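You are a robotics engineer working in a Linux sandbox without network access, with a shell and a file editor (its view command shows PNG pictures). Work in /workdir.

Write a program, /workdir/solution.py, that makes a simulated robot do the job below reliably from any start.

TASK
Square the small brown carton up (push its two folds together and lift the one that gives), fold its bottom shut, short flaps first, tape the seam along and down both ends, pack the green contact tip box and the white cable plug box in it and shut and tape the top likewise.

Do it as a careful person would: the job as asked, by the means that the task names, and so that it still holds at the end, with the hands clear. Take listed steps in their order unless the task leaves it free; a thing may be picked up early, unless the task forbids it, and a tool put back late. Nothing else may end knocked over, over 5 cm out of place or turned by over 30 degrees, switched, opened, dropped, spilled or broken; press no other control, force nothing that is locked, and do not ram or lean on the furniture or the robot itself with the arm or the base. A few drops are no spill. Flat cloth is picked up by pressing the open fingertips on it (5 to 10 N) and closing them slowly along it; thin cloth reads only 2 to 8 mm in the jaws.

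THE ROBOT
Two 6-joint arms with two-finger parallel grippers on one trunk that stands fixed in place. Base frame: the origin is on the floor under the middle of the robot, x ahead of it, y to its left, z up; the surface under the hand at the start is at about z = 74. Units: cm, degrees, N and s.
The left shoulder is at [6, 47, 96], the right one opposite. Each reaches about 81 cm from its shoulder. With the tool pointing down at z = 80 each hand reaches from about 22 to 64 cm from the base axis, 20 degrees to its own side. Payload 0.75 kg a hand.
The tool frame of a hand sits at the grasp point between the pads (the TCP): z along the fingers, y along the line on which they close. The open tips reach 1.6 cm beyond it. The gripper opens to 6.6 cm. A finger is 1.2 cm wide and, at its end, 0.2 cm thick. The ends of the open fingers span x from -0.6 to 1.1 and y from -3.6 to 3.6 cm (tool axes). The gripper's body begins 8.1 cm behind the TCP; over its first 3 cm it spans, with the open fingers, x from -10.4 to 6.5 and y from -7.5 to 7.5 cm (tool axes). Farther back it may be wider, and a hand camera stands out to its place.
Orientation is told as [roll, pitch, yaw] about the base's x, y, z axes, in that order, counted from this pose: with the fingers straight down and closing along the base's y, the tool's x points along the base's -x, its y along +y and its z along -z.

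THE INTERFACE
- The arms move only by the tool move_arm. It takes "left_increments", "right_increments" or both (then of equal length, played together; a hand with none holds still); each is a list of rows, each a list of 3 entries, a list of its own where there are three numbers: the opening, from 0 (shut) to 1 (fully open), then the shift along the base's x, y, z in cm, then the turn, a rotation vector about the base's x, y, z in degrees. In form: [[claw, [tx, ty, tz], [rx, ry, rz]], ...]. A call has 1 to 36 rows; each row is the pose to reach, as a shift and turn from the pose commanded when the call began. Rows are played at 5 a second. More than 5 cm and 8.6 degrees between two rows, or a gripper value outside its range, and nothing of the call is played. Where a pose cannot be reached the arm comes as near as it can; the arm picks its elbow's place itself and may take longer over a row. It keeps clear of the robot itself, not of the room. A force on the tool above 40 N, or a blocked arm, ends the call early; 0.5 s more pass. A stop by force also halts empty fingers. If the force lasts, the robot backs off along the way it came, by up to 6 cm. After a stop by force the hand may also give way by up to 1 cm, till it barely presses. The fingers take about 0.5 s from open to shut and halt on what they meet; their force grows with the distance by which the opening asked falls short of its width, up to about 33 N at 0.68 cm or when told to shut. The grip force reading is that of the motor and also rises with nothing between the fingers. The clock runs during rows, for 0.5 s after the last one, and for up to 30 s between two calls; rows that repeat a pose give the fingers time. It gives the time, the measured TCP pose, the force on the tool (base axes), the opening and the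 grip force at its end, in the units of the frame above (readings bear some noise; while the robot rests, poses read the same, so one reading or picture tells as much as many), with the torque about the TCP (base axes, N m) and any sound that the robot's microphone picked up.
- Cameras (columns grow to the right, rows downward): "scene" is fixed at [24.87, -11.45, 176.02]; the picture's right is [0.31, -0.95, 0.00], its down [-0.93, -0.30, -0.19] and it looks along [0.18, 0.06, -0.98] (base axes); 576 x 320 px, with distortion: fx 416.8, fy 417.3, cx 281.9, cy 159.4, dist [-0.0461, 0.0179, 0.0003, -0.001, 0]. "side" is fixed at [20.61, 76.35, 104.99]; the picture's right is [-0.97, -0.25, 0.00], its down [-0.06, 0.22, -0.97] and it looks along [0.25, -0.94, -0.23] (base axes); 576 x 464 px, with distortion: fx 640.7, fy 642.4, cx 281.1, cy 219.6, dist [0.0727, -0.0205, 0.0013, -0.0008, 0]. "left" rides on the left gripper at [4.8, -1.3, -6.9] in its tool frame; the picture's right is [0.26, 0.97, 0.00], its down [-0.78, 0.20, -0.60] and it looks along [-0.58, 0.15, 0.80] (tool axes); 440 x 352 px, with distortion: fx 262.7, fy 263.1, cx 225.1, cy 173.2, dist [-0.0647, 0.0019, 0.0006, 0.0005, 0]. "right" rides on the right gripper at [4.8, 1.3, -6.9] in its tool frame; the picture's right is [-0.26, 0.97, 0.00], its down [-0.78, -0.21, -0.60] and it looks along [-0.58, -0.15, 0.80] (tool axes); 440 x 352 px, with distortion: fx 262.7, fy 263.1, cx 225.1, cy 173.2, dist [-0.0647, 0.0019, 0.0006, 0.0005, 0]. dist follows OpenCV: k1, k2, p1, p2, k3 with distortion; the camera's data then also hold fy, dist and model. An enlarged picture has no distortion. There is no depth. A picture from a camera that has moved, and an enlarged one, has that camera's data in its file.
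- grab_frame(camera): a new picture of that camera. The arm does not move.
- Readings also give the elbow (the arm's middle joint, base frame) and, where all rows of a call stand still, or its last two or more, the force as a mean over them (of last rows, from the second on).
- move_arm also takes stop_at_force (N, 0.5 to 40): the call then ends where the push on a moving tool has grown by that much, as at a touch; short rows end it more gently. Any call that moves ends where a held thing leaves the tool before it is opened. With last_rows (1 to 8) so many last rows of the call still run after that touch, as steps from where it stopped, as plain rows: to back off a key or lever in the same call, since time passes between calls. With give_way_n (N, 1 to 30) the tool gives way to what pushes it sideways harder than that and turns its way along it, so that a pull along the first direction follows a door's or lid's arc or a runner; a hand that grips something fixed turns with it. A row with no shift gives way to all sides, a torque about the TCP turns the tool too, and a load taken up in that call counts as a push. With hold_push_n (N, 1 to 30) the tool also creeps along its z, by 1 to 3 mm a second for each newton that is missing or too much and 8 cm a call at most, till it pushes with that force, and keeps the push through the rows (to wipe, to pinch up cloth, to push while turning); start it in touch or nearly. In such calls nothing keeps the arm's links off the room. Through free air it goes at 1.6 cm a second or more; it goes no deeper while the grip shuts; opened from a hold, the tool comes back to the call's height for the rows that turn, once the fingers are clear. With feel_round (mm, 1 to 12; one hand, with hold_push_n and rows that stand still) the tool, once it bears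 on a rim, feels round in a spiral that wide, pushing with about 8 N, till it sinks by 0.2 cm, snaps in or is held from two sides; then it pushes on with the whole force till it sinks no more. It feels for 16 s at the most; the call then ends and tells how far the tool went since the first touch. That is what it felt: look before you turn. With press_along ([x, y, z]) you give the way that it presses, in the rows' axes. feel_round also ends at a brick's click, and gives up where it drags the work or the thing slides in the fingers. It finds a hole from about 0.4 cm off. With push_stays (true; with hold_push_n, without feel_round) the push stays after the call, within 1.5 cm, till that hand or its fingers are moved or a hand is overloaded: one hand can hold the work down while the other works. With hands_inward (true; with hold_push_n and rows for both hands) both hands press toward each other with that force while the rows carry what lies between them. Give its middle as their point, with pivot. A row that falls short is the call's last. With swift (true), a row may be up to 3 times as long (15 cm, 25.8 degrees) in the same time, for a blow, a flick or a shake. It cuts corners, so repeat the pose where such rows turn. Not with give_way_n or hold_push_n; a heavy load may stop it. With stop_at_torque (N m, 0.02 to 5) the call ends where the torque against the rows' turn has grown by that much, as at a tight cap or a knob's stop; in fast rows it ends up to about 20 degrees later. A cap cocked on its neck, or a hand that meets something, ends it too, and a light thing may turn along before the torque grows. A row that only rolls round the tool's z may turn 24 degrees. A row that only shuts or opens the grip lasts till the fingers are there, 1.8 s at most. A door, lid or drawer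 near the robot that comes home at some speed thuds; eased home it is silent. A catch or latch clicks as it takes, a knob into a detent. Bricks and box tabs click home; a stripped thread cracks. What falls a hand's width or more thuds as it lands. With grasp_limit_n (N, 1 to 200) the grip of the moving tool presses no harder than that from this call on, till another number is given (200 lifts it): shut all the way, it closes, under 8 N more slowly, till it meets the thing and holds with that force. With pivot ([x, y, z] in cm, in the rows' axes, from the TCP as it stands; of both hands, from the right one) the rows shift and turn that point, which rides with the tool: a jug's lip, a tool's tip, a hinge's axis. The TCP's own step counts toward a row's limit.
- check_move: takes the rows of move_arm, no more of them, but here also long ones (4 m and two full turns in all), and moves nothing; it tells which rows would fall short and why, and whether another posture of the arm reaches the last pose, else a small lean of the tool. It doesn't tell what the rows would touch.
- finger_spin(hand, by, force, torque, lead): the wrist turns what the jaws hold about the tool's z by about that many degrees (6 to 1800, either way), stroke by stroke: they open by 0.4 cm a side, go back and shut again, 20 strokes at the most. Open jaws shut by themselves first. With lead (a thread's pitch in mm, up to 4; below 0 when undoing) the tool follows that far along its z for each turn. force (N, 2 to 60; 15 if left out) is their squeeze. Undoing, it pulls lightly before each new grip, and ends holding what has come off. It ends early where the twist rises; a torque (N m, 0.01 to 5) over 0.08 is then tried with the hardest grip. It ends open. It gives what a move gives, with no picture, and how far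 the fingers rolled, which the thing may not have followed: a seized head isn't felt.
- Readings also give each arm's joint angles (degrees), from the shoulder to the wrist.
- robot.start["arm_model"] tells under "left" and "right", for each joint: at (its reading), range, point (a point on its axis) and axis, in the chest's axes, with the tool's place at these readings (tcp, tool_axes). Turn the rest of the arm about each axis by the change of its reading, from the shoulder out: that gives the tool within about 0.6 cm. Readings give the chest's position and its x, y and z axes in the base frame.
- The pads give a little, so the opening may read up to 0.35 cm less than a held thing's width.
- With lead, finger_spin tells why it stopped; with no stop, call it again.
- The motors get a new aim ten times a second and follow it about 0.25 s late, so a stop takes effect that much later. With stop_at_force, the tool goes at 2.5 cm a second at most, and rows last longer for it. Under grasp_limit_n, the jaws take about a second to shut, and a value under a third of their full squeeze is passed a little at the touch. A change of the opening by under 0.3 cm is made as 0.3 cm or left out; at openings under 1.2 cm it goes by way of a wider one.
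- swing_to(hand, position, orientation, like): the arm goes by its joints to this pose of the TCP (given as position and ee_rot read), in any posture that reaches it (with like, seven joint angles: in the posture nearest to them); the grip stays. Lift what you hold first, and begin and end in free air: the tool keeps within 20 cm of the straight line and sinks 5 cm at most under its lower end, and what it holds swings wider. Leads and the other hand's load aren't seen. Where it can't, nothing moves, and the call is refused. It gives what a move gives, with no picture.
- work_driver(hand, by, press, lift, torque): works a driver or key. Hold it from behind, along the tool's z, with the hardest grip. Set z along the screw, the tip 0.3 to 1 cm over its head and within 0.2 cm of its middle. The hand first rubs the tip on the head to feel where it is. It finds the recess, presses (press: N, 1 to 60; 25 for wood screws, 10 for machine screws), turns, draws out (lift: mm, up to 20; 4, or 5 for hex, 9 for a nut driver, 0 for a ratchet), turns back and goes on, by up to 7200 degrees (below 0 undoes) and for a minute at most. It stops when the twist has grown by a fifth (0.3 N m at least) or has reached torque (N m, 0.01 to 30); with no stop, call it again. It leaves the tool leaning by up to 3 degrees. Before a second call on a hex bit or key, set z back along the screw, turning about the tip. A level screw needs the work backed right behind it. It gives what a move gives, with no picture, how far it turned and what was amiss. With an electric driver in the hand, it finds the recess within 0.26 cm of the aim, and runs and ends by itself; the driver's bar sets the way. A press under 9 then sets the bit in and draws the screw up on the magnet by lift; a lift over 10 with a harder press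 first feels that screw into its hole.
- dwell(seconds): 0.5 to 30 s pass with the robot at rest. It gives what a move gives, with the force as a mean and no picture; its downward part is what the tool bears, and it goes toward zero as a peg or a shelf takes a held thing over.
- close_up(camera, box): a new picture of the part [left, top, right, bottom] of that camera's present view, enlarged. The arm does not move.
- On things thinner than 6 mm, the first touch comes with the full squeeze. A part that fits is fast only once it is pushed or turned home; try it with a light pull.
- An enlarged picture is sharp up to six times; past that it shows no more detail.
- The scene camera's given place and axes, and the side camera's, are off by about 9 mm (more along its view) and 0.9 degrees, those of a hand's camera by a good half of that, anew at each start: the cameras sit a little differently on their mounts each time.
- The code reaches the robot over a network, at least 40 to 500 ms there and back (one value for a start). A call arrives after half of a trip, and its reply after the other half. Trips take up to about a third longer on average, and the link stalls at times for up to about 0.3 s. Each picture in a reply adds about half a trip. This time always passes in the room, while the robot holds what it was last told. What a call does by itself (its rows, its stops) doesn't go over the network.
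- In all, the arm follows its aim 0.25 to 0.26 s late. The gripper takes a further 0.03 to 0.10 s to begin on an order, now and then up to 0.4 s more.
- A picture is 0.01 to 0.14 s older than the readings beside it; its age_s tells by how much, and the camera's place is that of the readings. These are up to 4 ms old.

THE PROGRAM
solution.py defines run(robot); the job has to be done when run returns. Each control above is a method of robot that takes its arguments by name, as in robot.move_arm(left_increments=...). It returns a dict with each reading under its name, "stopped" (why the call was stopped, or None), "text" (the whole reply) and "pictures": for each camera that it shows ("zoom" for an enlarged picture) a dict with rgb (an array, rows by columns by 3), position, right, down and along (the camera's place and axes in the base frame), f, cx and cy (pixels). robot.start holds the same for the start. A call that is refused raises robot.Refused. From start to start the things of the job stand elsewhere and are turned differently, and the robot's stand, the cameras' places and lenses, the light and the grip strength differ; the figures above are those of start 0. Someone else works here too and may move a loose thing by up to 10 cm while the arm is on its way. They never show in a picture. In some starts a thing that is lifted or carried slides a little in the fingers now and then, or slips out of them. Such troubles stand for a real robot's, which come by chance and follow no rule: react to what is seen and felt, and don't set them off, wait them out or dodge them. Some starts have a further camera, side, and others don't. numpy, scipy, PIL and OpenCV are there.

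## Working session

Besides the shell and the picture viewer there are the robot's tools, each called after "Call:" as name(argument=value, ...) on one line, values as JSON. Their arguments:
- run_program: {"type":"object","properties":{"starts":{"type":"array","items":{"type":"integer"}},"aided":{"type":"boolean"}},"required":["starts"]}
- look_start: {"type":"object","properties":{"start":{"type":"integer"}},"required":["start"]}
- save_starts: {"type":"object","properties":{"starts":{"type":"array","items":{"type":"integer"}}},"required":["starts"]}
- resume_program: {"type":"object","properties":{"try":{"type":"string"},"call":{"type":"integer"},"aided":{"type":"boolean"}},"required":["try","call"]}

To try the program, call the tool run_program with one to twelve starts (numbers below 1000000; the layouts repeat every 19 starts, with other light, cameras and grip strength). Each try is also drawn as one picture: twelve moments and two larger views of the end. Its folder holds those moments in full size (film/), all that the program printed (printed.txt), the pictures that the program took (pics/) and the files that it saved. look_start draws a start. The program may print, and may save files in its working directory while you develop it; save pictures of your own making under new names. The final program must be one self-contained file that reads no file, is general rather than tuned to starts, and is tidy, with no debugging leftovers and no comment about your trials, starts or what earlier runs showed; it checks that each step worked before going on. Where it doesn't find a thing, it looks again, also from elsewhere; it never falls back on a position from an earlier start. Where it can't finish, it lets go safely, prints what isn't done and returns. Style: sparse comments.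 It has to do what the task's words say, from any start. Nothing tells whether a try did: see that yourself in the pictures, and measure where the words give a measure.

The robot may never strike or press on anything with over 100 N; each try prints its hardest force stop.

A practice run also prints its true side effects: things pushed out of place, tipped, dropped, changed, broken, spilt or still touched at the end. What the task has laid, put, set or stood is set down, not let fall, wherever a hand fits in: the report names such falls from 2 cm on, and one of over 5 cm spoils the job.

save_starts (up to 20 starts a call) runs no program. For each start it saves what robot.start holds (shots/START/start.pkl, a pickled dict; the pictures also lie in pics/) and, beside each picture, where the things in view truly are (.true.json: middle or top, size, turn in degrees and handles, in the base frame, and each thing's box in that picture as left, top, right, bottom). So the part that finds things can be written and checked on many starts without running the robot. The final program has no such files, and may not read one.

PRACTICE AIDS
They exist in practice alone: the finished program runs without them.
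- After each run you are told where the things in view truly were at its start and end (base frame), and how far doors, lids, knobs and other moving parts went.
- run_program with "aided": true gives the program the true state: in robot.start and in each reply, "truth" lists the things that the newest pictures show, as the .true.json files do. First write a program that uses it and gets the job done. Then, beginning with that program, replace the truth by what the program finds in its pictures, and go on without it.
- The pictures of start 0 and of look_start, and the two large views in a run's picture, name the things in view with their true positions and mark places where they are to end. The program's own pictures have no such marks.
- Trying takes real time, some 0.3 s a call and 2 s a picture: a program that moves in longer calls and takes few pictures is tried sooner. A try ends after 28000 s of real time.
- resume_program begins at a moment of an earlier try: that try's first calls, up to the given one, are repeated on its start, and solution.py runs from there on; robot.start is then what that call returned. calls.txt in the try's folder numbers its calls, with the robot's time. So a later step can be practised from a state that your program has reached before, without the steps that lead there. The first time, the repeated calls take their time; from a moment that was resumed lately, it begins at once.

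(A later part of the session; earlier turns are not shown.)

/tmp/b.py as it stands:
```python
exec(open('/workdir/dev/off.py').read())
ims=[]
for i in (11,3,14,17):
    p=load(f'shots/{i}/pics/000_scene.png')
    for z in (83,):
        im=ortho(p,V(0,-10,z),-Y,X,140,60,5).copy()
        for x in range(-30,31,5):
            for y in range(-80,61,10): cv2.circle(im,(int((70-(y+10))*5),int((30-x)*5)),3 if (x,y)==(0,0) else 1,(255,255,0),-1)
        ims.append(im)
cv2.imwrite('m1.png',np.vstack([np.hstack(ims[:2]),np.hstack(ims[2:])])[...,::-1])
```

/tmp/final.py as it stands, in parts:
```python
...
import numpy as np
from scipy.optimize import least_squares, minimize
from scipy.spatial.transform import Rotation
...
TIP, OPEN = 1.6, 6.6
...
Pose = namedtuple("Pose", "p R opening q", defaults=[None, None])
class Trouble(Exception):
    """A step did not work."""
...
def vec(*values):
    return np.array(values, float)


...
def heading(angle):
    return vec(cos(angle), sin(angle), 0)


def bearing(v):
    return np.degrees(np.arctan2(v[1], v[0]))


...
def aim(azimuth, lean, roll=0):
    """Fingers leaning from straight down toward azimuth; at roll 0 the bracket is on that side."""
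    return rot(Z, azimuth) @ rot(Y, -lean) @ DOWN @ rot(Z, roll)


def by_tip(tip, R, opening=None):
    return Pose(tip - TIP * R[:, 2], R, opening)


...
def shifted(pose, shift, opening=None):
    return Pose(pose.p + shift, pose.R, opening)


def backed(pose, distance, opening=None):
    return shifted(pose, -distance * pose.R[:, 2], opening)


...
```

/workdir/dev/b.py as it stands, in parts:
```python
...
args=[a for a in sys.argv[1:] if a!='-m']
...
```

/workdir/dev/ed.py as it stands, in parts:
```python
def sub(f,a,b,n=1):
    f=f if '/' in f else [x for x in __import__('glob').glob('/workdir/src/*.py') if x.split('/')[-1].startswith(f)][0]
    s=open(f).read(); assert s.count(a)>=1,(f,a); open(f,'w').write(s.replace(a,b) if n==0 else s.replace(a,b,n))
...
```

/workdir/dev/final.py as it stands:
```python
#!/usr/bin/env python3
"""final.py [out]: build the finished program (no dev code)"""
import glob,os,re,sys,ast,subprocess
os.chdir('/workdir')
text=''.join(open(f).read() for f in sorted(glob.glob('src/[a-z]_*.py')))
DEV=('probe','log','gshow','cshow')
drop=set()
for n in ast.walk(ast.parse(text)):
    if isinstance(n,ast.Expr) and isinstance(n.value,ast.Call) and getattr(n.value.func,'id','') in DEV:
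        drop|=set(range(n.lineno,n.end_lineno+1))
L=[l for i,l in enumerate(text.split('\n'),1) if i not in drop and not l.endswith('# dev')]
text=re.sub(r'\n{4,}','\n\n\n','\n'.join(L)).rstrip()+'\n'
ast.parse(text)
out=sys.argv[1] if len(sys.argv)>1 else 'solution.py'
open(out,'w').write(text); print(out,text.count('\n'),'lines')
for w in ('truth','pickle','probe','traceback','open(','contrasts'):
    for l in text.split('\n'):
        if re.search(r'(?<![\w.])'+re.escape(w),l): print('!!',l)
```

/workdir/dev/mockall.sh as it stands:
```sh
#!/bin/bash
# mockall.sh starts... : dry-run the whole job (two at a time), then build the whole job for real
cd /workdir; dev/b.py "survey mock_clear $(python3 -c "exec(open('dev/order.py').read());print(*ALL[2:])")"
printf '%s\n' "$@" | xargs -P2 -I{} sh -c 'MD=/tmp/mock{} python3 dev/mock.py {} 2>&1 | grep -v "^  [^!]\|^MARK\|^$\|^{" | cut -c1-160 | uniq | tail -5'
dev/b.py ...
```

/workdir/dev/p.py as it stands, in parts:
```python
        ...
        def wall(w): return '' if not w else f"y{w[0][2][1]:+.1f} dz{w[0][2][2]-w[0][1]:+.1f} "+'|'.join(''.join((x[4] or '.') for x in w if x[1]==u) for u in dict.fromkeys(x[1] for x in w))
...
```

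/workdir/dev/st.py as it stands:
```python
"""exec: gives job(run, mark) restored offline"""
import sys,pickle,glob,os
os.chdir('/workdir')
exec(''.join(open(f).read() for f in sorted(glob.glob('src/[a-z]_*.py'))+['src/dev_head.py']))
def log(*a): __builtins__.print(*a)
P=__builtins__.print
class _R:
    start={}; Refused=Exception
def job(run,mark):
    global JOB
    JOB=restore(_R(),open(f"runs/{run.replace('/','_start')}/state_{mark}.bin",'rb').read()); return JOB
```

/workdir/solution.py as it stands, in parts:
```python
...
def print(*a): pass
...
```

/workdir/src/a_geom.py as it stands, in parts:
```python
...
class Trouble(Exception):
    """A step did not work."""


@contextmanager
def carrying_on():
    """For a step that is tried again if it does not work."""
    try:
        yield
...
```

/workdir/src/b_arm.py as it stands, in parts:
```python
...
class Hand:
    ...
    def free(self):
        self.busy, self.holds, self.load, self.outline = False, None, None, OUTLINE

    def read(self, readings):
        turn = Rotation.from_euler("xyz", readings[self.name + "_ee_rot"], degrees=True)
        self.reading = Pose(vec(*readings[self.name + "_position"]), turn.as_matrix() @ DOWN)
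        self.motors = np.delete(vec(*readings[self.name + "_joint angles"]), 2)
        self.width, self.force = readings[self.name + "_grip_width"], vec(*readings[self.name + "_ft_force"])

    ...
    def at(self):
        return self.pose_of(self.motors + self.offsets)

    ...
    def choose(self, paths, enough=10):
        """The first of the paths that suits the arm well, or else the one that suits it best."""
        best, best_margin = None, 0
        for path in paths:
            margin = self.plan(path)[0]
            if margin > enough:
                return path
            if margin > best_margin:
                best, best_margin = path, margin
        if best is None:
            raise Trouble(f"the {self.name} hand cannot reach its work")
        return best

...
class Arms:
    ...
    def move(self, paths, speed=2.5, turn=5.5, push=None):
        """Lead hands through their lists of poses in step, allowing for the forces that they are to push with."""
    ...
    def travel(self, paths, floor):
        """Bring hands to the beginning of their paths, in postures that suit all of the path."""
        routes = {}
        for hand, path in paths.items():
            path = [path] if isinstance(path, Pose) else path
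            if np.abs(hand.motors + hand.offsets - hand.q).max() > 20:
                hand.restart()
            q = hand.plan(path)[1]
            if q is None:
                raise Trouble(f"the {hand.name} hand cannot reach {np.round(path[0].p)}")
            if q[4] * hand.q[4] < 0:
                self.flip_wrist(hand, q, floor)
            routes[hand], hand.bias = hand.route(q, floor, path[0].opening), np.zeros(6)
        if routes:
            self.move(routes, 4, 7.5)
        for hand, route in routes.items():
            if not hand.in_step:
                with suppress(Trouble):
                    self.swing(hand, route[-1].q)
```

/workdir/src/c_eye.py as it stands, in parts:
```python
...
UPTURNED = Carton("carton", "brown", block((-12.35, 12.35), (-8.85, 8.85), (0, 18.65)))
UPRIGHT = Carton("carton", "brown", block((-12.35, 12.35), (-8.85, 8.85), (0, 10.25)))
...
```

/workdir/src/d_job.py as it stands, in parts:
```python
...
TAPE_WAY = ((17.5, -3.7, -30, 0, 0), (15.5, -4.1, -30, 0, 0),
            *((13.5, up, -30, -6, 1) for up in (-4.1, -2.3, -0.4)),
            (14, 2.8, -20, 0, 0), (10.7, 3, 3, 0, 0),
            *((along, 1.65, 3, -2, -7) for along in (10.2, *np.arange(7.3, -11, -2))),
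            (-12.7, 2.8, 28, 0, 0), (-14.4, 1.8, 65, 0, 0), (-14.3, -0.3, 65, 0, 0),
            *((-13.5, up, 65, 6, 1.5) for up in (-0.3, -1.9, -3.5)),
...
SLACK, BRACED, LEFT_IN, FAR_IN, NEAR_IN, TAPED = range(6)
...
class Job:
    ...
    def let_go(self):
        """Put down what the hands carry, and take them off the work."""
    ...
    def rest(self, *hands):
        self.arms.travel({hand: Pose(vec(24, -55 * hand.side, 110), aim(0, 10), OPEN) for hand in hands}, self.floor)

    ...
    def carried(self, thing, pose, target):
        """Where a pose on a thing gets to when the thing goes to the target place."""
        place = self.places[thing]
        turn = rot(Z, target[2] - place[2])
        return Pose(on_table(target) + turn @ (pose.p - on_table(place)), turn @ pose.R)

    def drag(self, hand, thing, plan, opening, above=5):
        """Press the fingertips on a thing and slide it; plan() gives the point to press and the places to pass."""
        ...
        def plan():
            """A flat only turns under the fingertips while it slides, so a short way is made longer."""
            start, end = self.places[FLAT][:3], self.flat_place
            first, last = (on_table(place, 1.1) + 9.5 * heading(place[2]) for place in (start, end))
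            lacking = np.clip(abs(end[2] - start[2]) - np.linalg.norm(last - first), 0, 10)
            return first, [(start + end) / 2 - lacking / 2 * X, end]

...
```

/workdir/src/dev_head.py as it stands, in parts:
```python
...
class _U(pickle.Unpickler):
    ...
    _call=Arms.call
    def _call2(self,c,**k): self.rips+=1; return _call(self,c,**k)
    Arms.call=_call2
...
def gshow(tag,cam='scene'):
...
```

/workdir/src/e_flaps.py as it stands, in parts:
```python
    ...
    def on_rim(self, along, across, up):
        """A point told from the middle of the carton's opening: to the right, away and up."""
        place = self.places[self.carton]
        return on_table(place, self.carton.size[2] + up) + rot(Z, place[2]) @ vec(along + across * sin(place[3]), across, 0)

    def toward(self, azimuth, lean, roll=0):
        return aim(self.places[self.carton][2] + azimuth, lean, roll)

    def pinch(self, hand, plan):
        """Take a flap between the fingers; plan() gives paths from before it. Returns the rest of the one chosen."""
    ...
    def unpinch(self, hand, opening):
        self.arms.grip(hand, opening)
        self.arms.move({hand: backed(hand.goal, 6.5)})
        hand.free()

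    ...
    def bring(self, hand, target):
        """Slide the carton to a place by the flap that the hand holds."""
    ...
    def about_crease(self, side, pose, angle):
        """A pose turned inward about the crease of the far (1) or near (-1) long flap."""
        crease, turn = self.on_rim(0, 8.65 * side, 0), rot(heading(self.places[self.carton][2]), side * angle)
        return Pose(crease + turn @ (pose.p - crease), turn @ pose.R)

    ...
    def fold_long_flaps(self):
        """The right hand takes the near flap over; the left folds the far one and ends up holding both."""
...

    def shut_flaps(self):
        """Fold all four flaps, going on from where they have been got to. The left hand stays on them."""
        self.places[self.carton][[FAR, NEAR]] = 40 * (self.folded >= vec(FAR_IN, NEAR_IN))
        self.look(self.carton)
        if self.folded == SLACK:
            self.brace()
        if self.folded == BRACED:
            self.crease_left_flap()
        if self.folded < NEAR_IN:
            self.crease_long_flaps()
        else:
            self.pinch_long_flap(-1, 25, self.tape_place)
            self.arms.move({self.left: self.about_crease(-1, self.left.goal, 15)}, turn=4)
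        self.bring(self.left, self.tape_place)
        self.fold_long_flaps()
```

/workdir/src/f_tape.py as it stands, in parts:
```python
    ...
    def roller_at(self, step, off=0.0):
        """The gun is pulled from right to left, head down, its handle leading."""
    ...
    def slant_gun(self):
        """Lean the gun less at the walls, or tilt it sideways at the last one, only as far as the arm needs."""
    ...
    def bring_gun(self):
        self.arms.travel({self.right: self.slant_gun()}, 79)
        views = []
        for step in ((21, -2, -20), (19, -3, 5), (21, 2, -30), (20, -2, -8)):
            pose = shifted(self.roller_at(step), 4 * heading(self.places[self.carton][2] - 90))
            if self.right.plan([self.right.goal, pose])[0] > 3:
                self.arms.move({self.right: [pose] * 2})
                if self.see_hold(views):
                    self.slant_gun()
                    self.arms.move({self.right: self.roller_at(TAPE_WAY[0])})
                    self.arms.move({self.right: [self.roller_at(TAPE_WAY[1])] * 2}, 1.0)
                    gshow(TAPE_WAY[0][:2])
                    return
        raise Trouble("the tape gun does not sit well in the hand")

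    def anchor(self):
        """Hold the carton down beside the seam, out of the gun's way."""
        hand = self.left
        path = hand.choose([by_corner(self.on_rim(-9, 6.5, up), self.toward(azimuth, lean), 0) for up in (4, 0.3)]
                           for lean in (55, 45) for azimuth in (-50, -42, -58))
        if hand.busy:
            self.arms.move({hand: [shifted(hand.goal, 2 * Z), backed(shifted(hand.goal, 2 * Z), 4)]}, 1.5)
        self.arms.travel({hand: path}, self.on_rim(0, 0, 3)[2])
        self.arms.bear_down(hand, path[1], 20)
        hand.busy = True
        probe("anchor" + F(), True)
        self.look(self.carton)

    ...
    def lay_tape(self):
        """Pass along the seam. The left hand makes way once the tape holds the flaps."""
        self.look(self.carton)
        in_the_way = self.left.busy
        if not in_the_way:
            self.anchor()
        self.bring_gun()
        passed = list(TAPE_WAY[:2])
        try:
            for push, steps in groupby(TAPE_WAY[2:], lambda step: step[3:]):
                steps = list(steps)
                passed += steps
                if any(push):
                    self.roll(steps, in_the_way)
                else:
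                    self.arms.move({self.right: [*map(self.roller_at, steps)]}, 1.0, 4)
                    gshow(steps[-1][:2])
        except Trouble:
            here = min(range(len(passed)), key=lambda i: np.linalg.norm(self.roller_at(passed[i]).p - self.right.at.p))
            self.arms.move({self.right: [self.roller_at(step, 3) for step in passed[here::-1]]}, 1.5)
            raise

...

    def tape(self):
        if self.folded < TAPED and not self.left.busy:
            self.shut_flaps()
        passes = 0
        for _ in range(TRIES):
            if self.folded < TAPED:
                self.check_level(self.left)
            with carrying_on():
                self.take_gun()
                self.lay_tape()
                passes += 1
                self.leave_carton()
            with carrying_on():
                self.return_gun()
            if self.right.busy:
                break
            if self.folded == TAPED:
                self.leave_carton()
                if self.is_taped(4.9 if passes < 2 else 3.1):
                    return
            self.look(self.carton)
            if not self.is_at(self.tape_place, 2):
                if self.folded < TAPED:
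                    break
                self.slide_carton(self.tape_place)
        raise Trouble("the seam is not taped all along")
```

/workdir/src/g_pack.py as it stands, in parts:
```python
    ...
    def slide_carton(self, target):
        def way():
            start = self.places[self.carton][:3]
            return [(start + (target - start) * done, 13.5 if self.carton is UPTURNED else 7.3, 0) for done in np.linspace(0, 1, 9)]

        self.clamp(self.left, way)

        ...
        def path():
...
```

```bash
cd /workdir; cat src/c_eye.py; cat dev/ed.py; cat dev/order.py
```

```text
# ---------------------------------------------------------------- seeing

PER_CM = 3
MAP = np.dstack(np.meshgrid(np.arange(10, 85, 1 / PER_CM), np.arange(-95, 55, 1 / PER_CM), 0, indexing="ij"))


def block(x, y, z):
    return vec(*[(i, j, k) for i in x for j in y for k in z])


def drum(radius, z):
    return vec(*[radius * heading(angle) + k * Z for angle in range(0, 360, 15) for k in z])


def footprint(solids, border=0.0, origin=MAP[0, 0], shape=MAP.shape[:2]):
    """Mask on the map of convex solids seen from above."""
    mask = np.zeros(shape, np.uint8)
    for corners in solids:
        pixels = (corners - origin)[:, 1::-1] * PER_CM * 16
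        cv2.fillConvexPoly(mask, cv2.convexHull(pixels.astype(np.int32)), 1, shift=4)
    return cv2.distanceTransform(1 - mask, cv2.DIST_L2, 3) <= border * PER_CM


def stencil(solids, border=0.0):
    """Footprint about the origin, to be slid over the map."""
    reach = int(np.linalg.norm(np.vstack(solids)[:, :2], axis=1).max() + border + 1)
    return footprint(solids, border, vec(-reach, -reach, 0), (2 * reach * PER_CM + 1,) * 2)


def share(mask, shape):
    """For each place on the map, how much of the stencil the mask covers."""
    return cv2.filter2D(mask.astype(np.float32), -1, (shape / shape.sum()).astype(np.float32), borderType=cv2.BORDER_CONSTANT)


class View:
    """A picture and the place of the camera that took it."""

    def __init__(self, picture):
        self.rgb = picture["rgb"]
        self.axes = np.column_stack([picture[k] for k in ("right", "down", "along")])
        self.position = vec(*picture["position"])
        self.focal = vec(picture["f"], picture.get("fy") or picture["f"])
        self.middle = vec(picture["cx"], picture["cy"])
        self.bend = np.zeros(5) if picture.get("dist") is None else vec(*picture["dist"])
        self.size = self.rgb.shape[1::-1]

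    @cached_property
    def colours(self):
        return Colours(self.rgb)

    def moved(self, R, position):
        view = copy(self)
        view.axes, view.position = R @ self.axes, position
        return view

    def slopes_of(self, points):
        local = (points - self.position) @ self.axes
        return local[..., :2] / np.maximum(local[..., 2:], 1)

    def slopes_at(self, pixels):
        flat = (pixels - self.middle) / self.focal
        return cv2.undistortPoints(flat.reshape(-1, 1, 2), np.eye(3), self.bend).reshape(flat.shape)

    def project(self, points):
        flat = self.slopes_of(points)
        r2 = np.minimum((flat ** 2).sum(axis=-1, keepdims=True), 2)
        return self.middle + self.focal * flat * (1 + self.bend[0] * r2 + self.bend[1] * r2 ** 2)

    def scale(self, point):
        return self.focal[0] / max((point - self.position) @ self.axes[:, 2], 1)

    def from_above(self, height):
        """Colours of the picture, laid out on the map at this height."""
        return Colours(sample(self.rgb, self.project(MAP + height * Z)))

    def fill(self, solids):
        """Mask of convex solids, each given by its corners."""
        mask = np.zeros(self.size[::-1], np.uint8)
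        for corners in solids:
            cv2.fillConvexPoly(mask, cv2.convexHull((self.project(corners) * 16).astype(np.int32)), 1, shift=4)
        return mask > 0

    def agreement(self, thing, place):
        """Grows with how much of a thing's colour its outline takes in, and falls with the bare table in it."""
        inside = self.fill(thing.at(place))
        return int(getattr(self.colours, thing.colour)[inside].sum()) - 3 * int(self.colours.blue[inside].sum())

    def match(self, solids, rays):
        """For each ray, the two corners (numbered through all solids) of the outline's nearest side that faces its way."""
        gaps, ends, first = [], [], 0
        for corners in solids:
            seen = self.slopes_of(corners)
            hull = cv2.convexHull(seen.astype(np.float32), returnPoints=False)[:, 0]
            sides = np.column_stack([hull, np.roll(hull, -1)])
            normals = (seen[sides[:, 1]] - seen[hull])[:, ::-1] * vec(1, -1)
            normals /= np.linalg.norm(normals, axis=1, keepdims=True)
            outside = rays[:, :2] @ normals.T - (seen[hull] * normals).sum(axis=1)
            facing = outside - (rays[:, 2:] @ normals.T < 0.1)
            gaps.append(np.where(outside.max(axis=1) < 0.002, facing.max(axis=1), outside.max(axis=1)))
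            ends.append(first + sides[facing.argmax(axis=1)])
            first += len(corners)
        return np.array(ends)[np.argmin(gaps, axis=0), np.arange(len(rays))]

    def misses(self, solids, rays, ends):
        """How far the rays pass outside their sides of the outline, in units of what can be expected."""
        corners = np.vstack(solids)
        a, b = self.slopes_of(corners)[ends.T]
        normals = (b - a)[:, ::-1] * vec(1, -1)
        depth = np.linalg.norm(corners[ends].mean(axis=1) - self.position, axis=1)
        return ((rays[:, :2] - a) * normals).sum(axis=1) / np.linalg.norm(normals, axis=1) / np.hypot(0.6 / self.focal[0], 0.08 / depth)

    def rim(self, thing, solids, slack):
        """Rays to where a thing, near these solids, borders on its backdrop, each with its outward way."""
        scale = self.scale(solids[0].mean(axis=0))
        core, middle = self.fill(solids), self.project(np.vstack(solids).mean(axis=0))
        near = cv2.distanceTransform((~core).astype(np.uint8), cv2.DIST_L2, 3) < slack * scale
        parts = [part for part in blobs(closed(getattr(self.colours, thing.colour) & near, 5))
                 if (part & core).sum() > 0.1 * part.sum() > 0.6 * scale ** 2]
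        steps = np.linspace(-4, 4, 17)
        found = [np.zeros((0, 4))]
        for part in parts:
            line = max(cv2.findContours(part.astype(np.uint8), cv2.RETR_EXTERNAL, cv2.CHAIN_APPROX_NONE)[0], key=len)
            line = line[:, 0].astype(float)
            out = (np.roll(line, -4, axis=0) - np.roll(line, 4, axis=0))[:, ::-1] * vec(-1, 1)
            out /= np.linalg.norm(out, axis=1, keepdims=True) + 1e-9
            across = line[:, None] + steps[:, None] * out[:, None]
            hues = sample(self.colours.hue, across)
            contrast = np.median(self.colours.hue[part], axis=0) - hues[:, -1]
            share = np.einsum("nsc,nc->ns", hues - hues[:, -1:], contrast) / ((contrast ** 2).sum(axis=1)[:, None] + 1e-9)
            crossing = np.clip(2 * np.maximum.accumulate(share[:, ::-1], axis=1) - 0.5, 0, 1).sum(axis=1) / 2
            clear = sample(getattr(self.colours, thing.backdrop).astype(np.float32), across[:, -1:])[:, 0] > 0.9
            outer = ((line - middle) * out).sum(axis=1) > 0
            rays = np.hstack([self.slopes_at(line + (crossing - 4.25)[:, None] * out), out])
            found.append(rays[clear & outer & (crossing > 1) & (crossing < 7.5)])
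        found = np.vstack(found)
        return found[::max(4, int(1.5 * scale))] if len(found) > 15 else found[:0]


def sample(image, pixels):
    return cv2.remap(image, pixels.astype(np.float32), None, cv2.INTER_LINEAR)


class Colours:
    """Masks of the colours, with the light balanced on the blue table top."""

    def __init__(self, rgb):
        smooth = cv2.GaussianBlur(rgb.astype(np.float32), (0, 0), 0.8)
        r, g, b = cv2.split(smooth)
        table = smooth[(b > 1.35 * r + 8) & (b > 1.1 * g) & (b < 1.6 * g)]
        if len(table) > 1000:
            smooth *= np.float32([89, 120, 156]) / np.median(table, axis=0)
            r, g, b = cv2.split(smooth)
        self.warmth = warmth = (r - b) / (r + b + 20)
        self.redness = redness = (r - g) / (r + g + 20)
        self.hue = smooth / (r + g + b + 10)[..., None]
        self.light = np.maximum(np.maximum(r, g), b)
        self.green = (g - np.maximum(r, b)) / (g + 20) > 0.08
        self.blue = (warmth < -0.13) & (b > g) & (b > 55)
        self.red = (redness > 0.18) & (g - b < 0.22 * (r - g))
        self.fiery = self.red | ((warmth > 0.37) & (redness > 0.1))
        self.warm = (warmth > 0.15) & (redness > 0.06)
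        glaring = (warmth > 0.085) & (redness > -0.01) & (self.light > 215)
        self.brown = (glaring | (warmth > 0.13) & (redness > 0.03)) & (warmth < 0.4) & (r > 55) & ~self.red
        self.plain = self.blue | ((warmth < np.where(self.light > 240, 0.02, 0.085)) & (self.light > 100))
        self.white = (np.abs(warmth) < 0.1) & (self.light > 150) & ~self.green


def blobs(mask, clean=3):
    """Masks of the connected parts, largest first."""
    mask = cv2.morphologyEx(mask.astype(np.uint8), cv2.MORPH_OPEN, np.ones((clean, clean), np.uint8))
    _, labels, stats, _ = cv2.connectedComponentsWithStats(mask)
    return [labels == 1 + i for i in np.argsort(-stats[1:, cv2.CC_STAT_AREA])[:20]]


def closed(mask, size):
    disc = cv2.getStructuringElement(cv2.MORPH_ELLIPSE, (size, size))
    return cv2.morphologyEx(mask.astype(np.uint8), cv2.MORPH_CLOSE, disc) > 0


def on_table(place, height=0.0):
    return vec(place[0], place[1], TABLE + height)


class Thing:
    """Something made of convex solids. Its place is x, y and yaw, then any angles that its shape has."""
    backdrop, least_fit, tolerance = "blue", 0.7, 0.2

    def __init__(self, name, colour, *solids):
        self.name, self.colour, self.solids = name, colour, solids
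        self.size = np.ptp(np.vstack(solids), axis=0)

    def shape(self):
        return self.solids

    def expect(self, guess):
        """Where to begin a fit, and how far off that may be."""
        return guess, vec(3, 3, 12, 12)[:len(guess)]

    def at(self, place):
        return [corners @ rot(Z, place[2]).T + on_table(place) for corners in self.shape(*place[3:])]


class Box(Thing):
    def __init__(self, name, colour, length, width, height):
        super().__init__(name, colour, block((-length / 2, length / 2), (-width / 2, width / 2), (0, height)))

    def roll_over(self):
        self.__init__(self.name, self.colour, *self.size[[0, 2, 1]])


def turned(corners, axis, angle, about):
    return (corners - about) @ rot(axis, angle).T + about


class Sleeve(Thing):
    """The carton lying on a long wall, from flat to square; its place is the middle of that wall."""

    def shape(self, angle=2):
        bottom, right, left, top, near_fold, far_fold = self.solids
        shift = 17 * vec(cos(angle) - cos(2), 0, sin(angle) - sin(2))
        return (bottom, turned(right, -Y, angle - 2, vec(12.15, 0, BOARD)), turned(left, -Y, angle - 2, vec(-11.95, 0, BOARD)),
                top + shift, near_fold, far_fold + shift)


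class Carton(Thing):
    """The standing carton; x runs along it to the robot's right, y across it away from the robot."""
    backdrop, least_fit, tolerance = "plain", 0.6, 0.35

    def expect(self, guess):
        return vec(*guess[:3], 2, *guess[4:]), vec(3, 3, 12, 4, *np.where(guess[4:] % 90, 12, 2.5))

    def shape(self, skew, far, near, left, right):
        top = self.size[2] * Z
        long_flap, short_flap = block((-11.85, 11.85), (8.5, 8.85), (0, 8.5)), block((12, 12.35), (-8.3, 8.3), (0, 8.3))
        flaps = [turned(long_flap, X, far, 8.5 * Y), turned(long_flap, X, near, 8.5 * Y) * vec(1, -1, 1),
                 turned(short_flap, -Y, right, 12 * X), turned(short_flap, -Y, left, 12 * X) * vec(-1, 1, 1)]
        shear = np.eye(3) + sin(skew) * np.outer(Y, X)
        return [self.solids[0] @ shear] + [(flap + top) @ shear for flap in flaps]


def panel(x, half, z):
    return vec(*[(i, j, h + k) for i, h in zip(x, z) for j in (-half, half) for k in (0, BOARD)])


FLAT = Sleeve("flat carton", "brown",
              panel((-11.65, 12), 13.65, (0, 0)), panel((12.3, 28.7), 13.37, (0, 0.6)),
              panel((-11.7, 4.7), 13.37, (0.3, 0.95)), panel((5, 28.92), 13.73, (0.95, 1)),
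              block((-12.07, 0), (-5, 5), (0, 0.67)), block((17, 29.32), (-5, 5), (0.6, 1.35)))
UPTURNED = Carton("carton", "brown", block((-12.35, 12.35), (-8.85, 8.85), (0, 18.65)))
UPRIGHT = Carton("carton", "brown", block((-12.35, 12.35), (-8.85, 8.85), (0, 10.25)))
GREEN_BOX = Box("green contact tip box", "green", 9.92, 4.96, 3.48)
WHITE_BOX = Box("white cable plug box", "white", 12.54, 5.58, 4.5)
GUN = Thing("tape gun", "fiery", drum(5.3, (0.5, 5.3)), block((-18.4, -5.6), (-3.9, -1.7), (1.2, 4.6)))
ROLLER = vec(10.35, -6.1, 3)
HANGING_GUN = Thing("tape gun", "warm", GUN.solids[0], block((-18.4, -5.6), (-3.8, -1.8), (1.6, 4.6)),
                    np.vstack([drum(1.2, (-2.4, 2.3)) + ROLLER, block((3,), (-3,), (0.6, 5.3))]))


class FallenGun(Thing):
    least_fit, tolerance = 0.42, 0.5

    def __init__(self, pitch, roll):
        solids = [corners @ (rot(Y, -pitch) @ rot(X, roll)).T for corners in HANGING_GUN.solids]
        super().__init__("tape gun", "warm", *(corners - np.vstack(solids)[:, 2].min() * Z for corners in solids))
        self.pitch = pitch


OVERTURNED_GUN = FallenGun(3, 180)
GUNS_ON_EDGE = FallenGun(22, -90), FallenGun(-49, -90), FallenGun(173, -90)
GUNS = GUN, OVERTURNED_GUN, *GUNS_ON_EDGE


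def fit_outlines(scene, start, spread, things, slack):
    """Settings for which the outlines of the solids lie on the rims seen.

    scene(settings) gives a list of views and, for each thing, a list of solids.
    Returns the settings, how unsure each is, and the share of the rims that fit.
    """
    def misses(x):
        views, models = scene(x)
        return np.concatenate([(x - start) / spread] + [views[i].misses(models[k], rays, ends[i, k]) for (i, k), rays in rims.items()])

    def weighed(x):
        found = misses(x)
        found[len(x):] *= np.sqrt(1 / (1 + (found[len(x):] / width) ** 2))
        return found

    x, rims = start, {}
    for width in (12, 6, 3, 2, 2):
        views, models = scene(x)
        if width in (12, 3):
            rims = {(i, k): view.rim(thing, model, slack if width == 12 else 1.5)
                    for i, view in enumerate(views) for k, (thing, model) in enumerate(zip(things, models))}
            rims = {key: rays for key, rays in rims.items() if len(rays)}
        ends = {(i, k): views[i].match(models[k], rays) for (i, k), rays in rims.items()}
        fit = least_squares(weighed, x, max_nfev=8)
        x = fit.x
    fitting = np.abs(misses(x)[len(x):]) < 3
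    return x, np.sqrt(np.diag(np.linalg.inv(fit.jac.T @ fit.jac))), fitting.sum() / (len(fitting) + 1)


def spot(view, thing, yaws, shoulder, near, within):
    """Rough place of a thing, where a patch of its colour and shape lies on the table."""
    angles = () if near is None else near[3:]
    height = np.vstack(thing.shape(*angles))[:, 2].max()
    colours = view.from_above(TABLE + max(0.6 * height, height - 2))
    inside = getattr(colours, thing.colour)
    if isinstance(thing, Carton):
        inside = footprint([MAP[part] for part in blobs(closed(inside, 9), 1)])
    best, top = None, 0.55
    for yaw in yaws if not isinstance(thing, Carton) else near[2] + vec(*yaws):
        solids = thing.at((0, 0, yaw, *angles))
        around = stencil(solids, 2.5)
        core = np.pad(stencil(solids), (len(around) - len(stencil(solids))) // 2)
        score = share(inside, core) + share(0.4 * colours.blue - 0.6 * inside, around & ~core)
        score[np.linalg.norm(MAP[..., :2] - shoulder[:2], axis=2) > 85] = 0
        if near is not None:
            score[np.linalg.norm(MAP[..., :2] - near[:2], axis=2) > within] = 0
        if score.max() > top:
            best, top = vec(*MAP.reshape(-1, 3)[score.argmax()][:2], yaw, *angles), score.max()
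    return best


def on_handle(gun, from_end):
    end, root = gun.solids[1].reshape(2, 4, 3).mean(axis=1)
    return end + from_end * unit(root - end)


def gun_likeness(views, gun, place):
    """Area of the gun's colours inside its outline, less that of the bare table."""
    solids, likeness = gun.at(place), 0
    for view in views:
        whole, handle, colours = view.fill(solids), view.fill(solids[1:2]), view.colours
        pixels = int(colours.red[handle].sum()) + int(colours.fiery[whole].sum()) - int(colours.blue[whole].sum())
        likeness += pixels / view.scale(on_table(place, 4)) ** 2
    return likeness


def spot_gun(view, gun):
    """Rough place of the gun if it lies that way, going by its red handle."""
    guesses = []
    for part in blobs(view.colours.red)[:4]:
        ray = view.axes @ vec(*view.slopes_at(np.argwhere(part).mean(axis=0)[::-1]), 1)
        for handle in (on_handle(gun, 3.5), on_handle(gun, 6.5)):
            point = view.position + ray * (TABLE + handle[2] - view.position[2]) / ray[2]
            guesses += [vec(*(point - rot(Z, yaw) @ handle)[:2], yaw) for yaw in range(-180, 180, 8) if 15 < point[0] < 85]
    best = max(guesses, key=lambda guess: gun_likeness([view], gun, guess), default=None)
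    handle = best is not None and view.fill(gun.at(best)[1:2])
    return best if (handle & view.colours.red).sum() > 0.3 * np.sum(handle) else None


class Eyes:
    """The cameras, placed where they truly are."""

    def __init__(self, arms):
        self.arms = arms
        self.corrections = {name: np.zeros(6) for name in ("left", "right", "scene")}
        self.calibrated = False
        self.overhead = "scene", View(arms.robot.start["pictures"]["scene"]), None

    def shoot(self, camera, box=None):
        """A view as the robot reports it, with the joints of the arm that carries the camera."""
        if box is None:
            picture = self.arms.robot.grab_frame(camera=camera)["pictures"][camera]
        else:
            picture = self.arms.robot.close_up(camera=camera, box=box)["pictures"]["zoom"]
        view, hand = View(picture), getattr(self.arms, camera, None)
        if hand is None:
            return camera, view, None
        tool = hand.reading
        return camera, view.moved(tool.R.T, (view.position - tool.p) @ tool.R), hand.motors

    def place(self, shot):
        camera, view, motors = shot
        correction = self.corrections[camera]
        view = view.moved(from_rotvec(correction[:3]), view.position + correction[3:])
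        if motors is None:
            return view
        hand = getattr(self.arms, camera)
        tool = hand.pose_of(motors + hand.offsets)
        return view.moved(tool.R, tool.p + tool.R @ view.position)

    def view(self, camera):
        return self.place(self.shoot(camera))

    def shoot_round(self, solids, border=5.0):
        """An enlarged overhead picture of these solids."""
        whole, corners = self.place(self.overhead), np.vstack(solids)
        pixels = whole.project(corners)
        border *= whole.scale(corners.mean(axis=0))
        low = np.clip(pixels.min(axis=0) - border, 0, vec(*whole.size) - 30)
        high = np.clip(pixels.max(axis=0) + border, low + 30, whole.size)
        return self.shoot("scene", [int(v) for v in (*low, *high)])

    def locate(self, thing, guess, views):
        """Exact place of a thing that lies near the guess, or None."""
        start, spread = thing.expect(guess)
        place, unsure, fitting = fit_outlines(lambda x: (views, [thing.at(x)]), start, spread, [thing], 3)
        good = fitting > thing.least_fit / (1 if self.calibrated else 2) and unsure[:2].max() < thing.tolerance and unsure[2] < 1.5
        return vec(*place[:4], *guess[4:]) if good and (np.abs(place - start) < 4 * spread)[:4].all() else None

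    def calibrate(self, shots, places):
        """Find the joint offsets and camera mounts that explain all outlines of the things at once."""
        def scene(x):
            self.arms.left.offsets, self.arms.right.offsets = x[:6], x[6:12]
            self.corrections = dict(zip(self.corrections, x[12:30].reshape(3, 6)))
            return [self.place(shot) for shot in shots], [thing.at(p) for thing, p in zip(places, x[30:].reshape(-1, 3))]

        spread = np.concatenate([[0.3, 0.25, 0.25, 1, 0.75, 1] * 2, [0.15, 0.15, 0.15, 0.12, 0.12, 0.2] * 2,
                                 [0.25, 0.25, 0.25, 0.25, 0.25, 0.45], [10] * 3 * len(places)])
        x, unsure, fitting = fit_outlines(scene, np.concatenate([np.zeros(30), *places.values()]), spread, list(places), 5)
        scene(x)
        places.update(zip(places, x[30:].reshape(-1, 3)))
        self.calibrated = fitting > 0.93 and unsure[[0, 1, 2, 3, 4, 6, 7, 8, 9, 10]].max() < 0.2
        return self.calibrated


def sub(f,a,b,n=1):
    f=f if '/' in f else [x for x in __import__('glob').glob('/workdir/src/*.py') if x.split('/')[-1].startswith(f)][0]
    s=open(f).read(); assert s.count(a)>=1,(f,a); open(f,'w').write(s.replace(a,b) if n==0 else s.replace(a,b,n))
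def between(f,a,b,new):
    f=[x for x in __import__('glob').glob('/workdir/src/*.py') if x.split('/')[-1].startswith(f)][0]
    s=open(f).read(); i=s.index(a); j=s.index(b,i) if b else len(s); open(f,'w').write(s[:i]+new+s[j:])
ALL="survey clear_boxes square_up stand_up shut_flaps tape turn_upright pack shut_flaps tape".split()
NAMES=ALL[:-2]+['shut_flapsT','tapeT']
```

```bash
cd /workdir; cp -r src /tmp/src_106; python3 - <<'E'
exec(open('dev/ed.py').read())
sub('a_','''    """A step did not work."""

''','''    """A step did not work."""


class OutOfReach(Trouble):
    """An arm cannot get to a thing where it stands."""

''')
sub('b_','raise Trouble(f"the {self.name} hand cannot reach its work")','raise OutOfReach(f"the {self.name} hand cannot reach its work")')
sub('b_','raise Trouble(f"the {hand.name} hand cannot reach {np.round(path[0].p)}")','raise OutOfReach(f"the {hand.name} hand cannot reach {np.round(path[0].p)}")')
sub('e_','''    def shut_flaps(self):
        """Fold all four flaps, going on from where they have been got to. The left hand stays on them."""
        self.places''','''    def fetch_carton(self, target):
        """Slide the open carton to a place by its near flap, with the hand that reaches it best."""
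        def paths(hand):
            for lean in (30, 20, 45, 10, 60):
                upright = Pose(self.on_rim(9.5 * hand.side, -8.65, 6), self.toward(90 + 90 * hand.side, lean))
                grip = self.about_crease(-1, upright, 25 * (self.folded >= NEAR_IN))
                yield [backed(grip, 6.5, OPEN), grip, self.carried(self.carton, grip, target)]

        best = max((self.left, self.right), key=lambda hand: max(hand.plan(path)[0] for path in paths(hand)))
        self.pinch(best, lambda: paths(best))
        self.bring(best, target)
        self.unpinch(best, 3)
        self.rest(best)

    def fold_flaps(self):
        """Fold all four flaps, going on from where they have been got to. The left hand stays on them."""
        self.places''')
sub('e_','''        self.bring(self.left, self.tape_place)
        self.fold_long_flaps()
''','''        self.bring(self.left, self.tape_place)
        self.fold_long_flaps()

    def shut_flaps(self):
        try:
            self.fold_flaps()
        except OutOfReach:
            self.let_go()
            beside_boxes = self.carton is UPRIGHT and self.folded < LEFT_IN
            self.fetch_carton(self.pack_place if beside_boxes else self.work_place if self.folded < NEAR_IN else self.tape_place)
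            self.fold_flaps()
''')
sub('f_','''                    self.slant_gun()
                    self.arms.move({self.right: self.roller_at(TAPE_WAY[0])})
                    self.arms.move({self.right: [self.roller_at(TAPE_WAY[1])] * 2}, 1.0)
                    gshow(TAPE_WAY[0][:2])
                    return
        raise Trouble("the tape gun does not sit well in the hand")
''','''                    return
        raise Trouble("the tape gun does not sit well in the hand")

    def lower_gun(self):
        """Go down beside the first wall. A roller that touches something already hangs lower than it was seen to."""
        hand, seen_at, rips = self.right, self.right.goal, self.arms.rips
        _, far, near, *_ = self.slant_gun()
        self.arms.move({hand: far})
        self.arms.move({hand: [near] * 2}, 1.0)
        gshow(TAPE_WAY[0][:2])
        if self.arms.rips > rips or hand.at.p[2] > near.p[2] + 1.2:
            self.arms.move({hand: [far, shifted(seen_at, 4 * Z)]}, 1.5)
            raise Trouble("the tape gun has slid in the fingers")
''')
sub('f_','''        self.bring_gun()
        passed''','''        self.bring_gun()
        self.lower_gun()
        passed''')
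sub('f_','''                self.slide_carton(self.tape_place)
        raise''','''                self.slide_shut_carton(self.tape_place)
        raise''')
sub('f_','''    def tape(self):
''','''    def slide_shut_carton(self, target):
        """Bottom up it is too tall and light to be dragged by its top."""
        if self.carton is UPTURNED:
            self.slide_carton(target)
        else:
            self.drag(self.right, UPRIGHT, lambda: (self.on_rim(0, -4.5, 0), [target]), OPEN)

    def tape(self):
''')
E
cat > /tmp/reach.py <<'E'
exec(open('/workdir/dev/st.py').read())
for run in ('106/921490','105/58','105/60','106/36306','105/68'):
  try: j=job(run,'shut_flapsT')
  except Exception as e: P(run,e); continue
  P(run,'edge',j.edge)
  for carton,folded,target in ((UPTURNED,SLACK,j.work_place),(UPTURNED,NEAR_IN,j.tape_place),(UPRIGHT,BRACED,j.pack_place),(UPRIGHT,LEFT_IN,j.work_place),(UPRIGHT,NEAR_IN,j.tape_place)):
    j.carton,j.folded=carton,folded; j.left.free(); j.right.free(); o=[]
    for a in range(0,360,45):
      j.places[carton]=vec(*(target+9*heading(a)),0,0,0,0,0)
      def paths(hand):
        for lean in (30,20,45,10,60):
            upright = Pose(j.on_rim(9.5 * hand.side, -8.65, 6), j.toward(90 + 90 * hand.side, lean))
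            grip = j.about_crease(-1, upright, 25 * (j.folded >= NEAR_IN))
            yield [backed(grip, 6.5, OPEN), grip, j.carried(j.carton, grip, target)]
      s='/'.join('%d'%max(max(h.plan(p)[0] for p in paths(h)),-9) for h in (j.left,j.right))
      if carton is UPRIGHT and folded==NEAR_IN:
        hand=j.right; point=j.on_rim(0,-4.5,0)
        s+=' d%d'%max(hand.plan([shifted(t,5*Z),t,j.carried(carton,t,target)])[0] for t in (by_tip(point,aim(bearing(point-hand.shoulder),l)) for l in (0,10)))
      o.append(s)
    P('  ',carton.size[2],folded,o)
E
python3 /tmp/reach.py
```

```text
106/921490 edge 31.000000000000036
   18.65 0 ['25/25', '25/25', '25/25', '25/25', '25/25', '25/25', '16/25', '15/25']
   18.65 4 ['25/-9', '25/-9', '25/-8', '14/6', '25/9', '25/9', '10/0', '8/-9']
   10.25 1 ['25/25', '25/25', '25/25', '25/25', '25/25', '25/25', '25/25', '25/25']
   10.25 2 ['22/25', '25/25', '25/25', '25/25', '25/25', '23/25', '16/25', '16/25']
   10.25 4 ['17/-9 d25', '25/-9 d25', '25/2 d25', '25/15 d25', '25/23 d25', '21/24 d25', '9/16 d25', '6/-5 d25']
105/58 edge 36.23333333333338
   18.65 0 ['24/22', '25/25', '25/25', '25/25', '25/25', '25/25', '6/25', '6/25']
   18.65 4 ['25/-9', '25/-9', '25/-9', '25/-4', '25/-4', '25/-5', '7/-9', '0/-9']
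   10.25 1 ['25/25', '25/25', '25/25', '25/25', '25/25', '25/25', '25/25', '25/25']
   10.25 2 ['23/25', '25/25', '25/25', '25/25', '25/25', '23/25', '15/25', '10/25']
   10.25 4 ['14/-9 d25', '25/-9 d25', '25/-9 d25', '25/4 d25', '25/12 d25', '20/12 d25', '14/2 d25', '11/-9 d25']
105/60 edge 37.00000000000005
   18.65 0 ['21/19', '25/25', '25/25', '25/25', '25/25', '25/25', '7/25', '7/25']
   18.65 4 ['25/-9', '25/-9', '25/-9', '25/-5', '25/-5', '25/-5', '6/-9', '0/-9']
   10.25 1 ['25/25', '25/23', '25/25', '25/25', '25/25', '25/25', '25/25', '25/25']
   10.25 2 ['22/25', '25/25', '25/25', '25/25', '25/25', '24/25', '13/25', '7/25']
   10.25 4 ['15/-9 d25', '25/-9 d24', '25/-9 d25', '25/1 d25', '25/6 d25', '20/6 d25', '14/-1 d25', '10/-9 d25']
106/36306 edge 19.666666666666686
   18.65 0 ['25/25', '25/25', '25/25', '25/25', '25/25', '25/25', '24/25', '25/25']
   18.65 4 ['25/-9', '25/-9', '25/2', '13/9', '25/12', '25/12', '10/6', '11/-5']
   10.25 1 ['25/25', '25/25', '25/25', '25/25', '25/25', '25/25', '25/25', '25/25']
   10.25 2 ['25/25', '25/25', '25/25', '25/25', '25/25', '25/25', '14/25', '14/25']
   10.25 4 ['20/-9 d25', '25/-9 d25', '25/10 d25', '25/20 d25', '15/25 d25', '21/25 d25', '8/21 d25', '7/9 d25']
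105/68 edge 21.333333333333353
   18.65 0 ['25/25', '25/25', '25/25', '25/25', '25/25', '25/25', '24/25', '25/25']
   18.65 4 ['25/-9', '25/-9', '25/2', '14/9', '25/12', '25/12', '10/6', '11/-5']
   10.25 1 ['25/25', '25/25', '25/25', '25/25', '25/25', '25/25', '25/25', '25/25']
   10.25 2 ['25/25', '25/25', '25/25', '25/25', '25/25', '25/25', '14/25', '14/25']
   10.25 4 ['20/-9 d25', '25/-9 d25', '25/10 d25', '25/20 d25', '15/25 d25', '21/25 d25', '8/21 d25', '7/8 d25']
```

```bash
cd /workdir; sed -i 's/self.on_rim(0, -4.5, 0), \[target\]/self.on_rim(0, -5, 0), [target]/' src/f_tape.py; dev/mockall.sh 0 1 3 2>&1 | tail -12; dev/final.py; cat > dev/unused.py <<'E'
import ast,re,sys
t=open('/workdir/solution.py').read(); T=ast.parse(t)
names=set()
for n in ast.walk(T):
    if isinstance(n,(ast.FunctionDef,ast.ClassDef)): names.add(n.name)
    elif isinstance(n,ast.Attribute) and isinstance(n.ctx,ast.Store): names.add(n.attr)
    elif isinstance(n,ast.Name) and isinstance(n.ctx,ast.Store): names.add(n.id)
    elif isinstance(n,ast.alias): names.add(n.asname or n.name)
    elif isinstance(n,ast.arg): names.add(n.arg)
used=set()
for n in ast.walk(T):
    if isinstance(n,ast.Attribute) and isinstance(n.ctx,ast.Load): used.add(n.attr)
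    elif isinstance(n,ast.Name) and isinstance(n.ctx,ast.Load): used.add(n.id)
    elif isinstance(n,ast.Constant) and isinstance(n.value,str): used.add(n.value)
print('unused',sorted(names-used))
import builtins
print('undefined',sorted({n.id for n in ast.walk(T) if isinstance(n,ast.Name) and isinstance(n.ctx,ast.Load)}-names-set(dir(builtins))))
for f in ast.walk(T):
    if isinstance(f,ast.FunctionDef):
        st={n.id for n in ast.walk(f) if isinstance(n,ast.Name) and isinstance(n.ctx,ast.Store)}|{a.arg for a in f.args.args}
        ld={n.id for n in ast.walk(f) if isinstance(n,ast.Name) and isinstance(n.ctx,ast.Load)}
        if st-ld-{'_','self'}: print(f.name,st-ld)
print('longest',sorted((len(l) for l in t.split('\n')),reverse=True)[:8])
E
python3 dev/unused.py
```

```text
FAILED t):
RuntimeError: too many calls
== 0 rows 11953
FAILED   File "<string>", line 1, in <module>
RuntimeError: too many calls
== 1 rows 12161
FAILED t):
RuntimeError: too many calls
== 3 rows 11949
solution.py 2104 lines
unused ['_', 'minimize', 'run']
undefined ['refusal', 'trouble']
longest [152, 146, 143, 143, 142, 141, 140, 140]
```

```bash
cd /workdir; python3 - <<'E'
exec(open('dev/ed.py').read())
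sub('a_','import least_squares, minimize','import least_squares')
sub('dev_head','''    def _call2(self,c,**k): self.rips+=1; return _call(self,c,**k)''','''    def _call2(self,c,**k): self.rips+='lower_gun' not in [f.name for f in traceback.extract_stack()]; return _call(self,c,**k)''')
E
dev/mockall.sh 0 1 3 2>&1 | tail -12; dev/final.py; awk 'length>128 {print FILENAME":"FNR": "length": "$0}' src/[a-z]_*.py | grep -v -e 'log(' -e '# dev'
```

```text
FAILED t):
RuntimeError: too many calls
== 0 rows 11953
FAILED   File "<string>", line 1, in <module>
RuntimeError: too many calls
== 1 rows 12161
FAILED t):
RuntimeError: too many calls
== 3 rows 11949
solution.py 2104 lines
src/c_eye.py:110: 136:         return ((rays[:, :2] - a) * normals).sum(axis=1) / np.linalg.norm(normals, axis=1) / np.hypot(0.6 / self.focal[0], 0.08 / depth)
src/c_eye.py:281: 135:         return np.concatenate([(x - start) / spread] + [views[i].misses(models[k], rays, ends[i, k]) for (i, k), rays in rims.items()])
src/c_eye.py:399: 131:         good = fitting > thing.least_fit / (1 if self.calibrated else 2) and unsure[:2].max() < thing.tolerance and unsure[2] < 1.5
src/d_job.py:30: 135: SURVEY = {"left": [(-60, 55, -120, 34), (-50, 45, 165, 34), (-20, 35, -75, 34), (0, 15, -60, 28), (50, 25, 0, 34), (20, 55, -135, 34)],
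src/d_job.py:31: 140:           "right": [(-90, 45, -135, 34), (-30, 50, -120, 34), (-60, 0, -150, 28), (90, 45, 120, 34), (30, 55, 165, 34), (10, 40, -150, 28)]}
src/d_job.py:140: 131:         guesses = [spot(overhead, FLAT, YAWS[FLAT], self.right.shoulder, vec(0, 0, 0, angle), np.inf) for angle in (88, 65, 40, 8)]
src/d_job.py:266: 139:             return {hand: hand.choose([shifted(touch, above * Z, opening), touch, *(self.carried(thing, touch, place) for place in places)]
src/d_job.py:301: 146:             grips = sorted(self.box_grips(box, self.places[box], leans), key=lambda grip: -min(self.off_carton(grip.p + OUTLINE @ grip.R.T), 2.5))
src/d_job.py:349: 136:             cost += 400 * share(3 * taken + needed, stencil(needs, 0.4)) + 200 * share(tall, stencil([grip.p + OUTLINE[:8] @ grip.R.T]))
src/d_job.py:363: 143:         grips = [grip for room in (*self.parking(box, self.box_lean), self.places[box]) for grip in self.box_grips(box, room, [self.box_lean])]
src/d_job.py:364: 131:         above, down = hand.choose(([shifted(grip, (TABLE + up - hand.lowest(grip)) * Z) for up in (6, -0.2)] for grip in grips), 3)
src/d_job.py:420: 132:         return Pose(tip + back * heading(yaw) + up * Z + R @ vec(0, (opening - gap) / 2 * np.sign(R[2, 1]), -TIP), R, opening + gap)
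src/d_job.py:464: 143:         self.arms.move({right: [far(angle, 0.3 - slack) for angle in np.linspace(reached, rest, 4)] + [far(rest, 4, 1), far(rest, 6, 6)]}, 1.2)
src/d_job.py:482: 152:         if self.raise_walls(far, [step for step in (22, 40, 57, 70, 80, 89) if step > angle + 2] + [97]) > 90 and right.at.p[2] > right.goal.p[2] - 1.6:
src/e_flaps.py:293: 129:             self.fetch_carton(self.pack_place if beside_boxes else self.work_place if self.folded < NEAR_IN else self.tape_place)
src/f_tape.py:15: 141:                 if np.linalg.norm(point + OUTLINE @ grip.R.T - gun.at(place)[0].mean(axis=0), axis=1).min() > 7.5 and hand.plan(path)[0] > 0:
src/f_tape.py:24: 142:                 tipped = [Pose(turned(way[-1].p, axis, angle, on_table(target)), rot(axis, angle) @ way[-1].R) for angle in range(25, 66, 10)]
src/f_tape.py:79: 140:         _, grip, *lift = self.approach(gun, lambda: {hand: hand.choose(lifting(roll, pull) for pull in (0, 8, 16) for roll in rolls)})[hand]
src/f_tape.py:141: 132:             if self.gun_home is None or self.gun is GUN and (np.abs(wrap(self.places[GUN] - self.gun_home)) < (2.5, 2.5, 16)).all():
src/f_tape.py:170: 129:         for (last, tilt), first in product(((65, 0), (65, 4), (60, 0), (63, 8), (56, 4), (56, 8), (56, 12)), (-30, -20, -10, 0)):
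src/g_pack.py:42: 132:             return [(start + (target - start) * done, 13.5 if self.carton is UPTURNED else 7.3, 0) for done in np.linspace(0, 1, 9)]
```

```bash
cd /workdir; cat dev/mockall.sh; dev/b.py ... ; python3 dev/mock.py 0 2>&1 | grep -v -e '^  see' -e "^   [0-9]" | cut -c1-200 | tail -30
```

```text
#!/bin/bash
# mockall.sh starts... : dry-run the whole job (two at a time), then build the whole job for real
cd /workdir; dev/b.py "survey mock_clear $(python3 -c "exec(open('dev/order.py').read());print(*ALL[2:])")"
printf '%s\n' "$@" | xargs -P2 -I{} sh -c 'MD=/tmp/mock{} python3 dev/mock.py {} 2>&1 | grep -v "^  [^!]\|^MARK\|^$\|^{" | cut -c1-160 | uniq | tail -5'
dev/b.py ...
  RETRY the tape gun has slid in the fingers tape>lay_tape>lower_gun
  tilt (-30, 65, 0) 25
  tilt (-30, 65, 0) 20.90
  RETRY the tape gun has slid in the fingers tape>lay_tape>lower_gun
  tilt (-30, 65, 0) 25
  tilt (-30, 65, 0) 20.90
  RETRY the tape gun has slid in the fingers tape>lay_tape>lower_gun
  tilt (-30, 65, 0) 25
  tilt (-30, 65, 0) 20.90
  RETRY the tape gun has slid in the fingers tape>lay_tape>lower_gun
  tilt (-30, 65, 0) 25
  tilt (-30, 65, 0) 20.90
  RETRY the tape gun has slid in the fingers tape>lay_tape>lower_gun
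  RETRY the seam is not taped all along attempt>tape
FAILED ing>", line 923, in attempt
  File "<string>", line 1995, in tape
  File "<string>", line 1659, in shut_flaps
  File "<string>", line 1655, in fold_flaps
  File "<string>", line 1618, in fold_long_flaps
  File "<string>", line 388, in bear_down
  File "<string>", line 371, in move
  File "<string>", line 2294, in _play2
  File "<string>", line 337, in play
  File "<string>", line 2286, in _call2
  File "<string>", line 311, in call
  File "<string>", line 2165, in f
RuntimeError: too many calls

== 0 rows 11947
```

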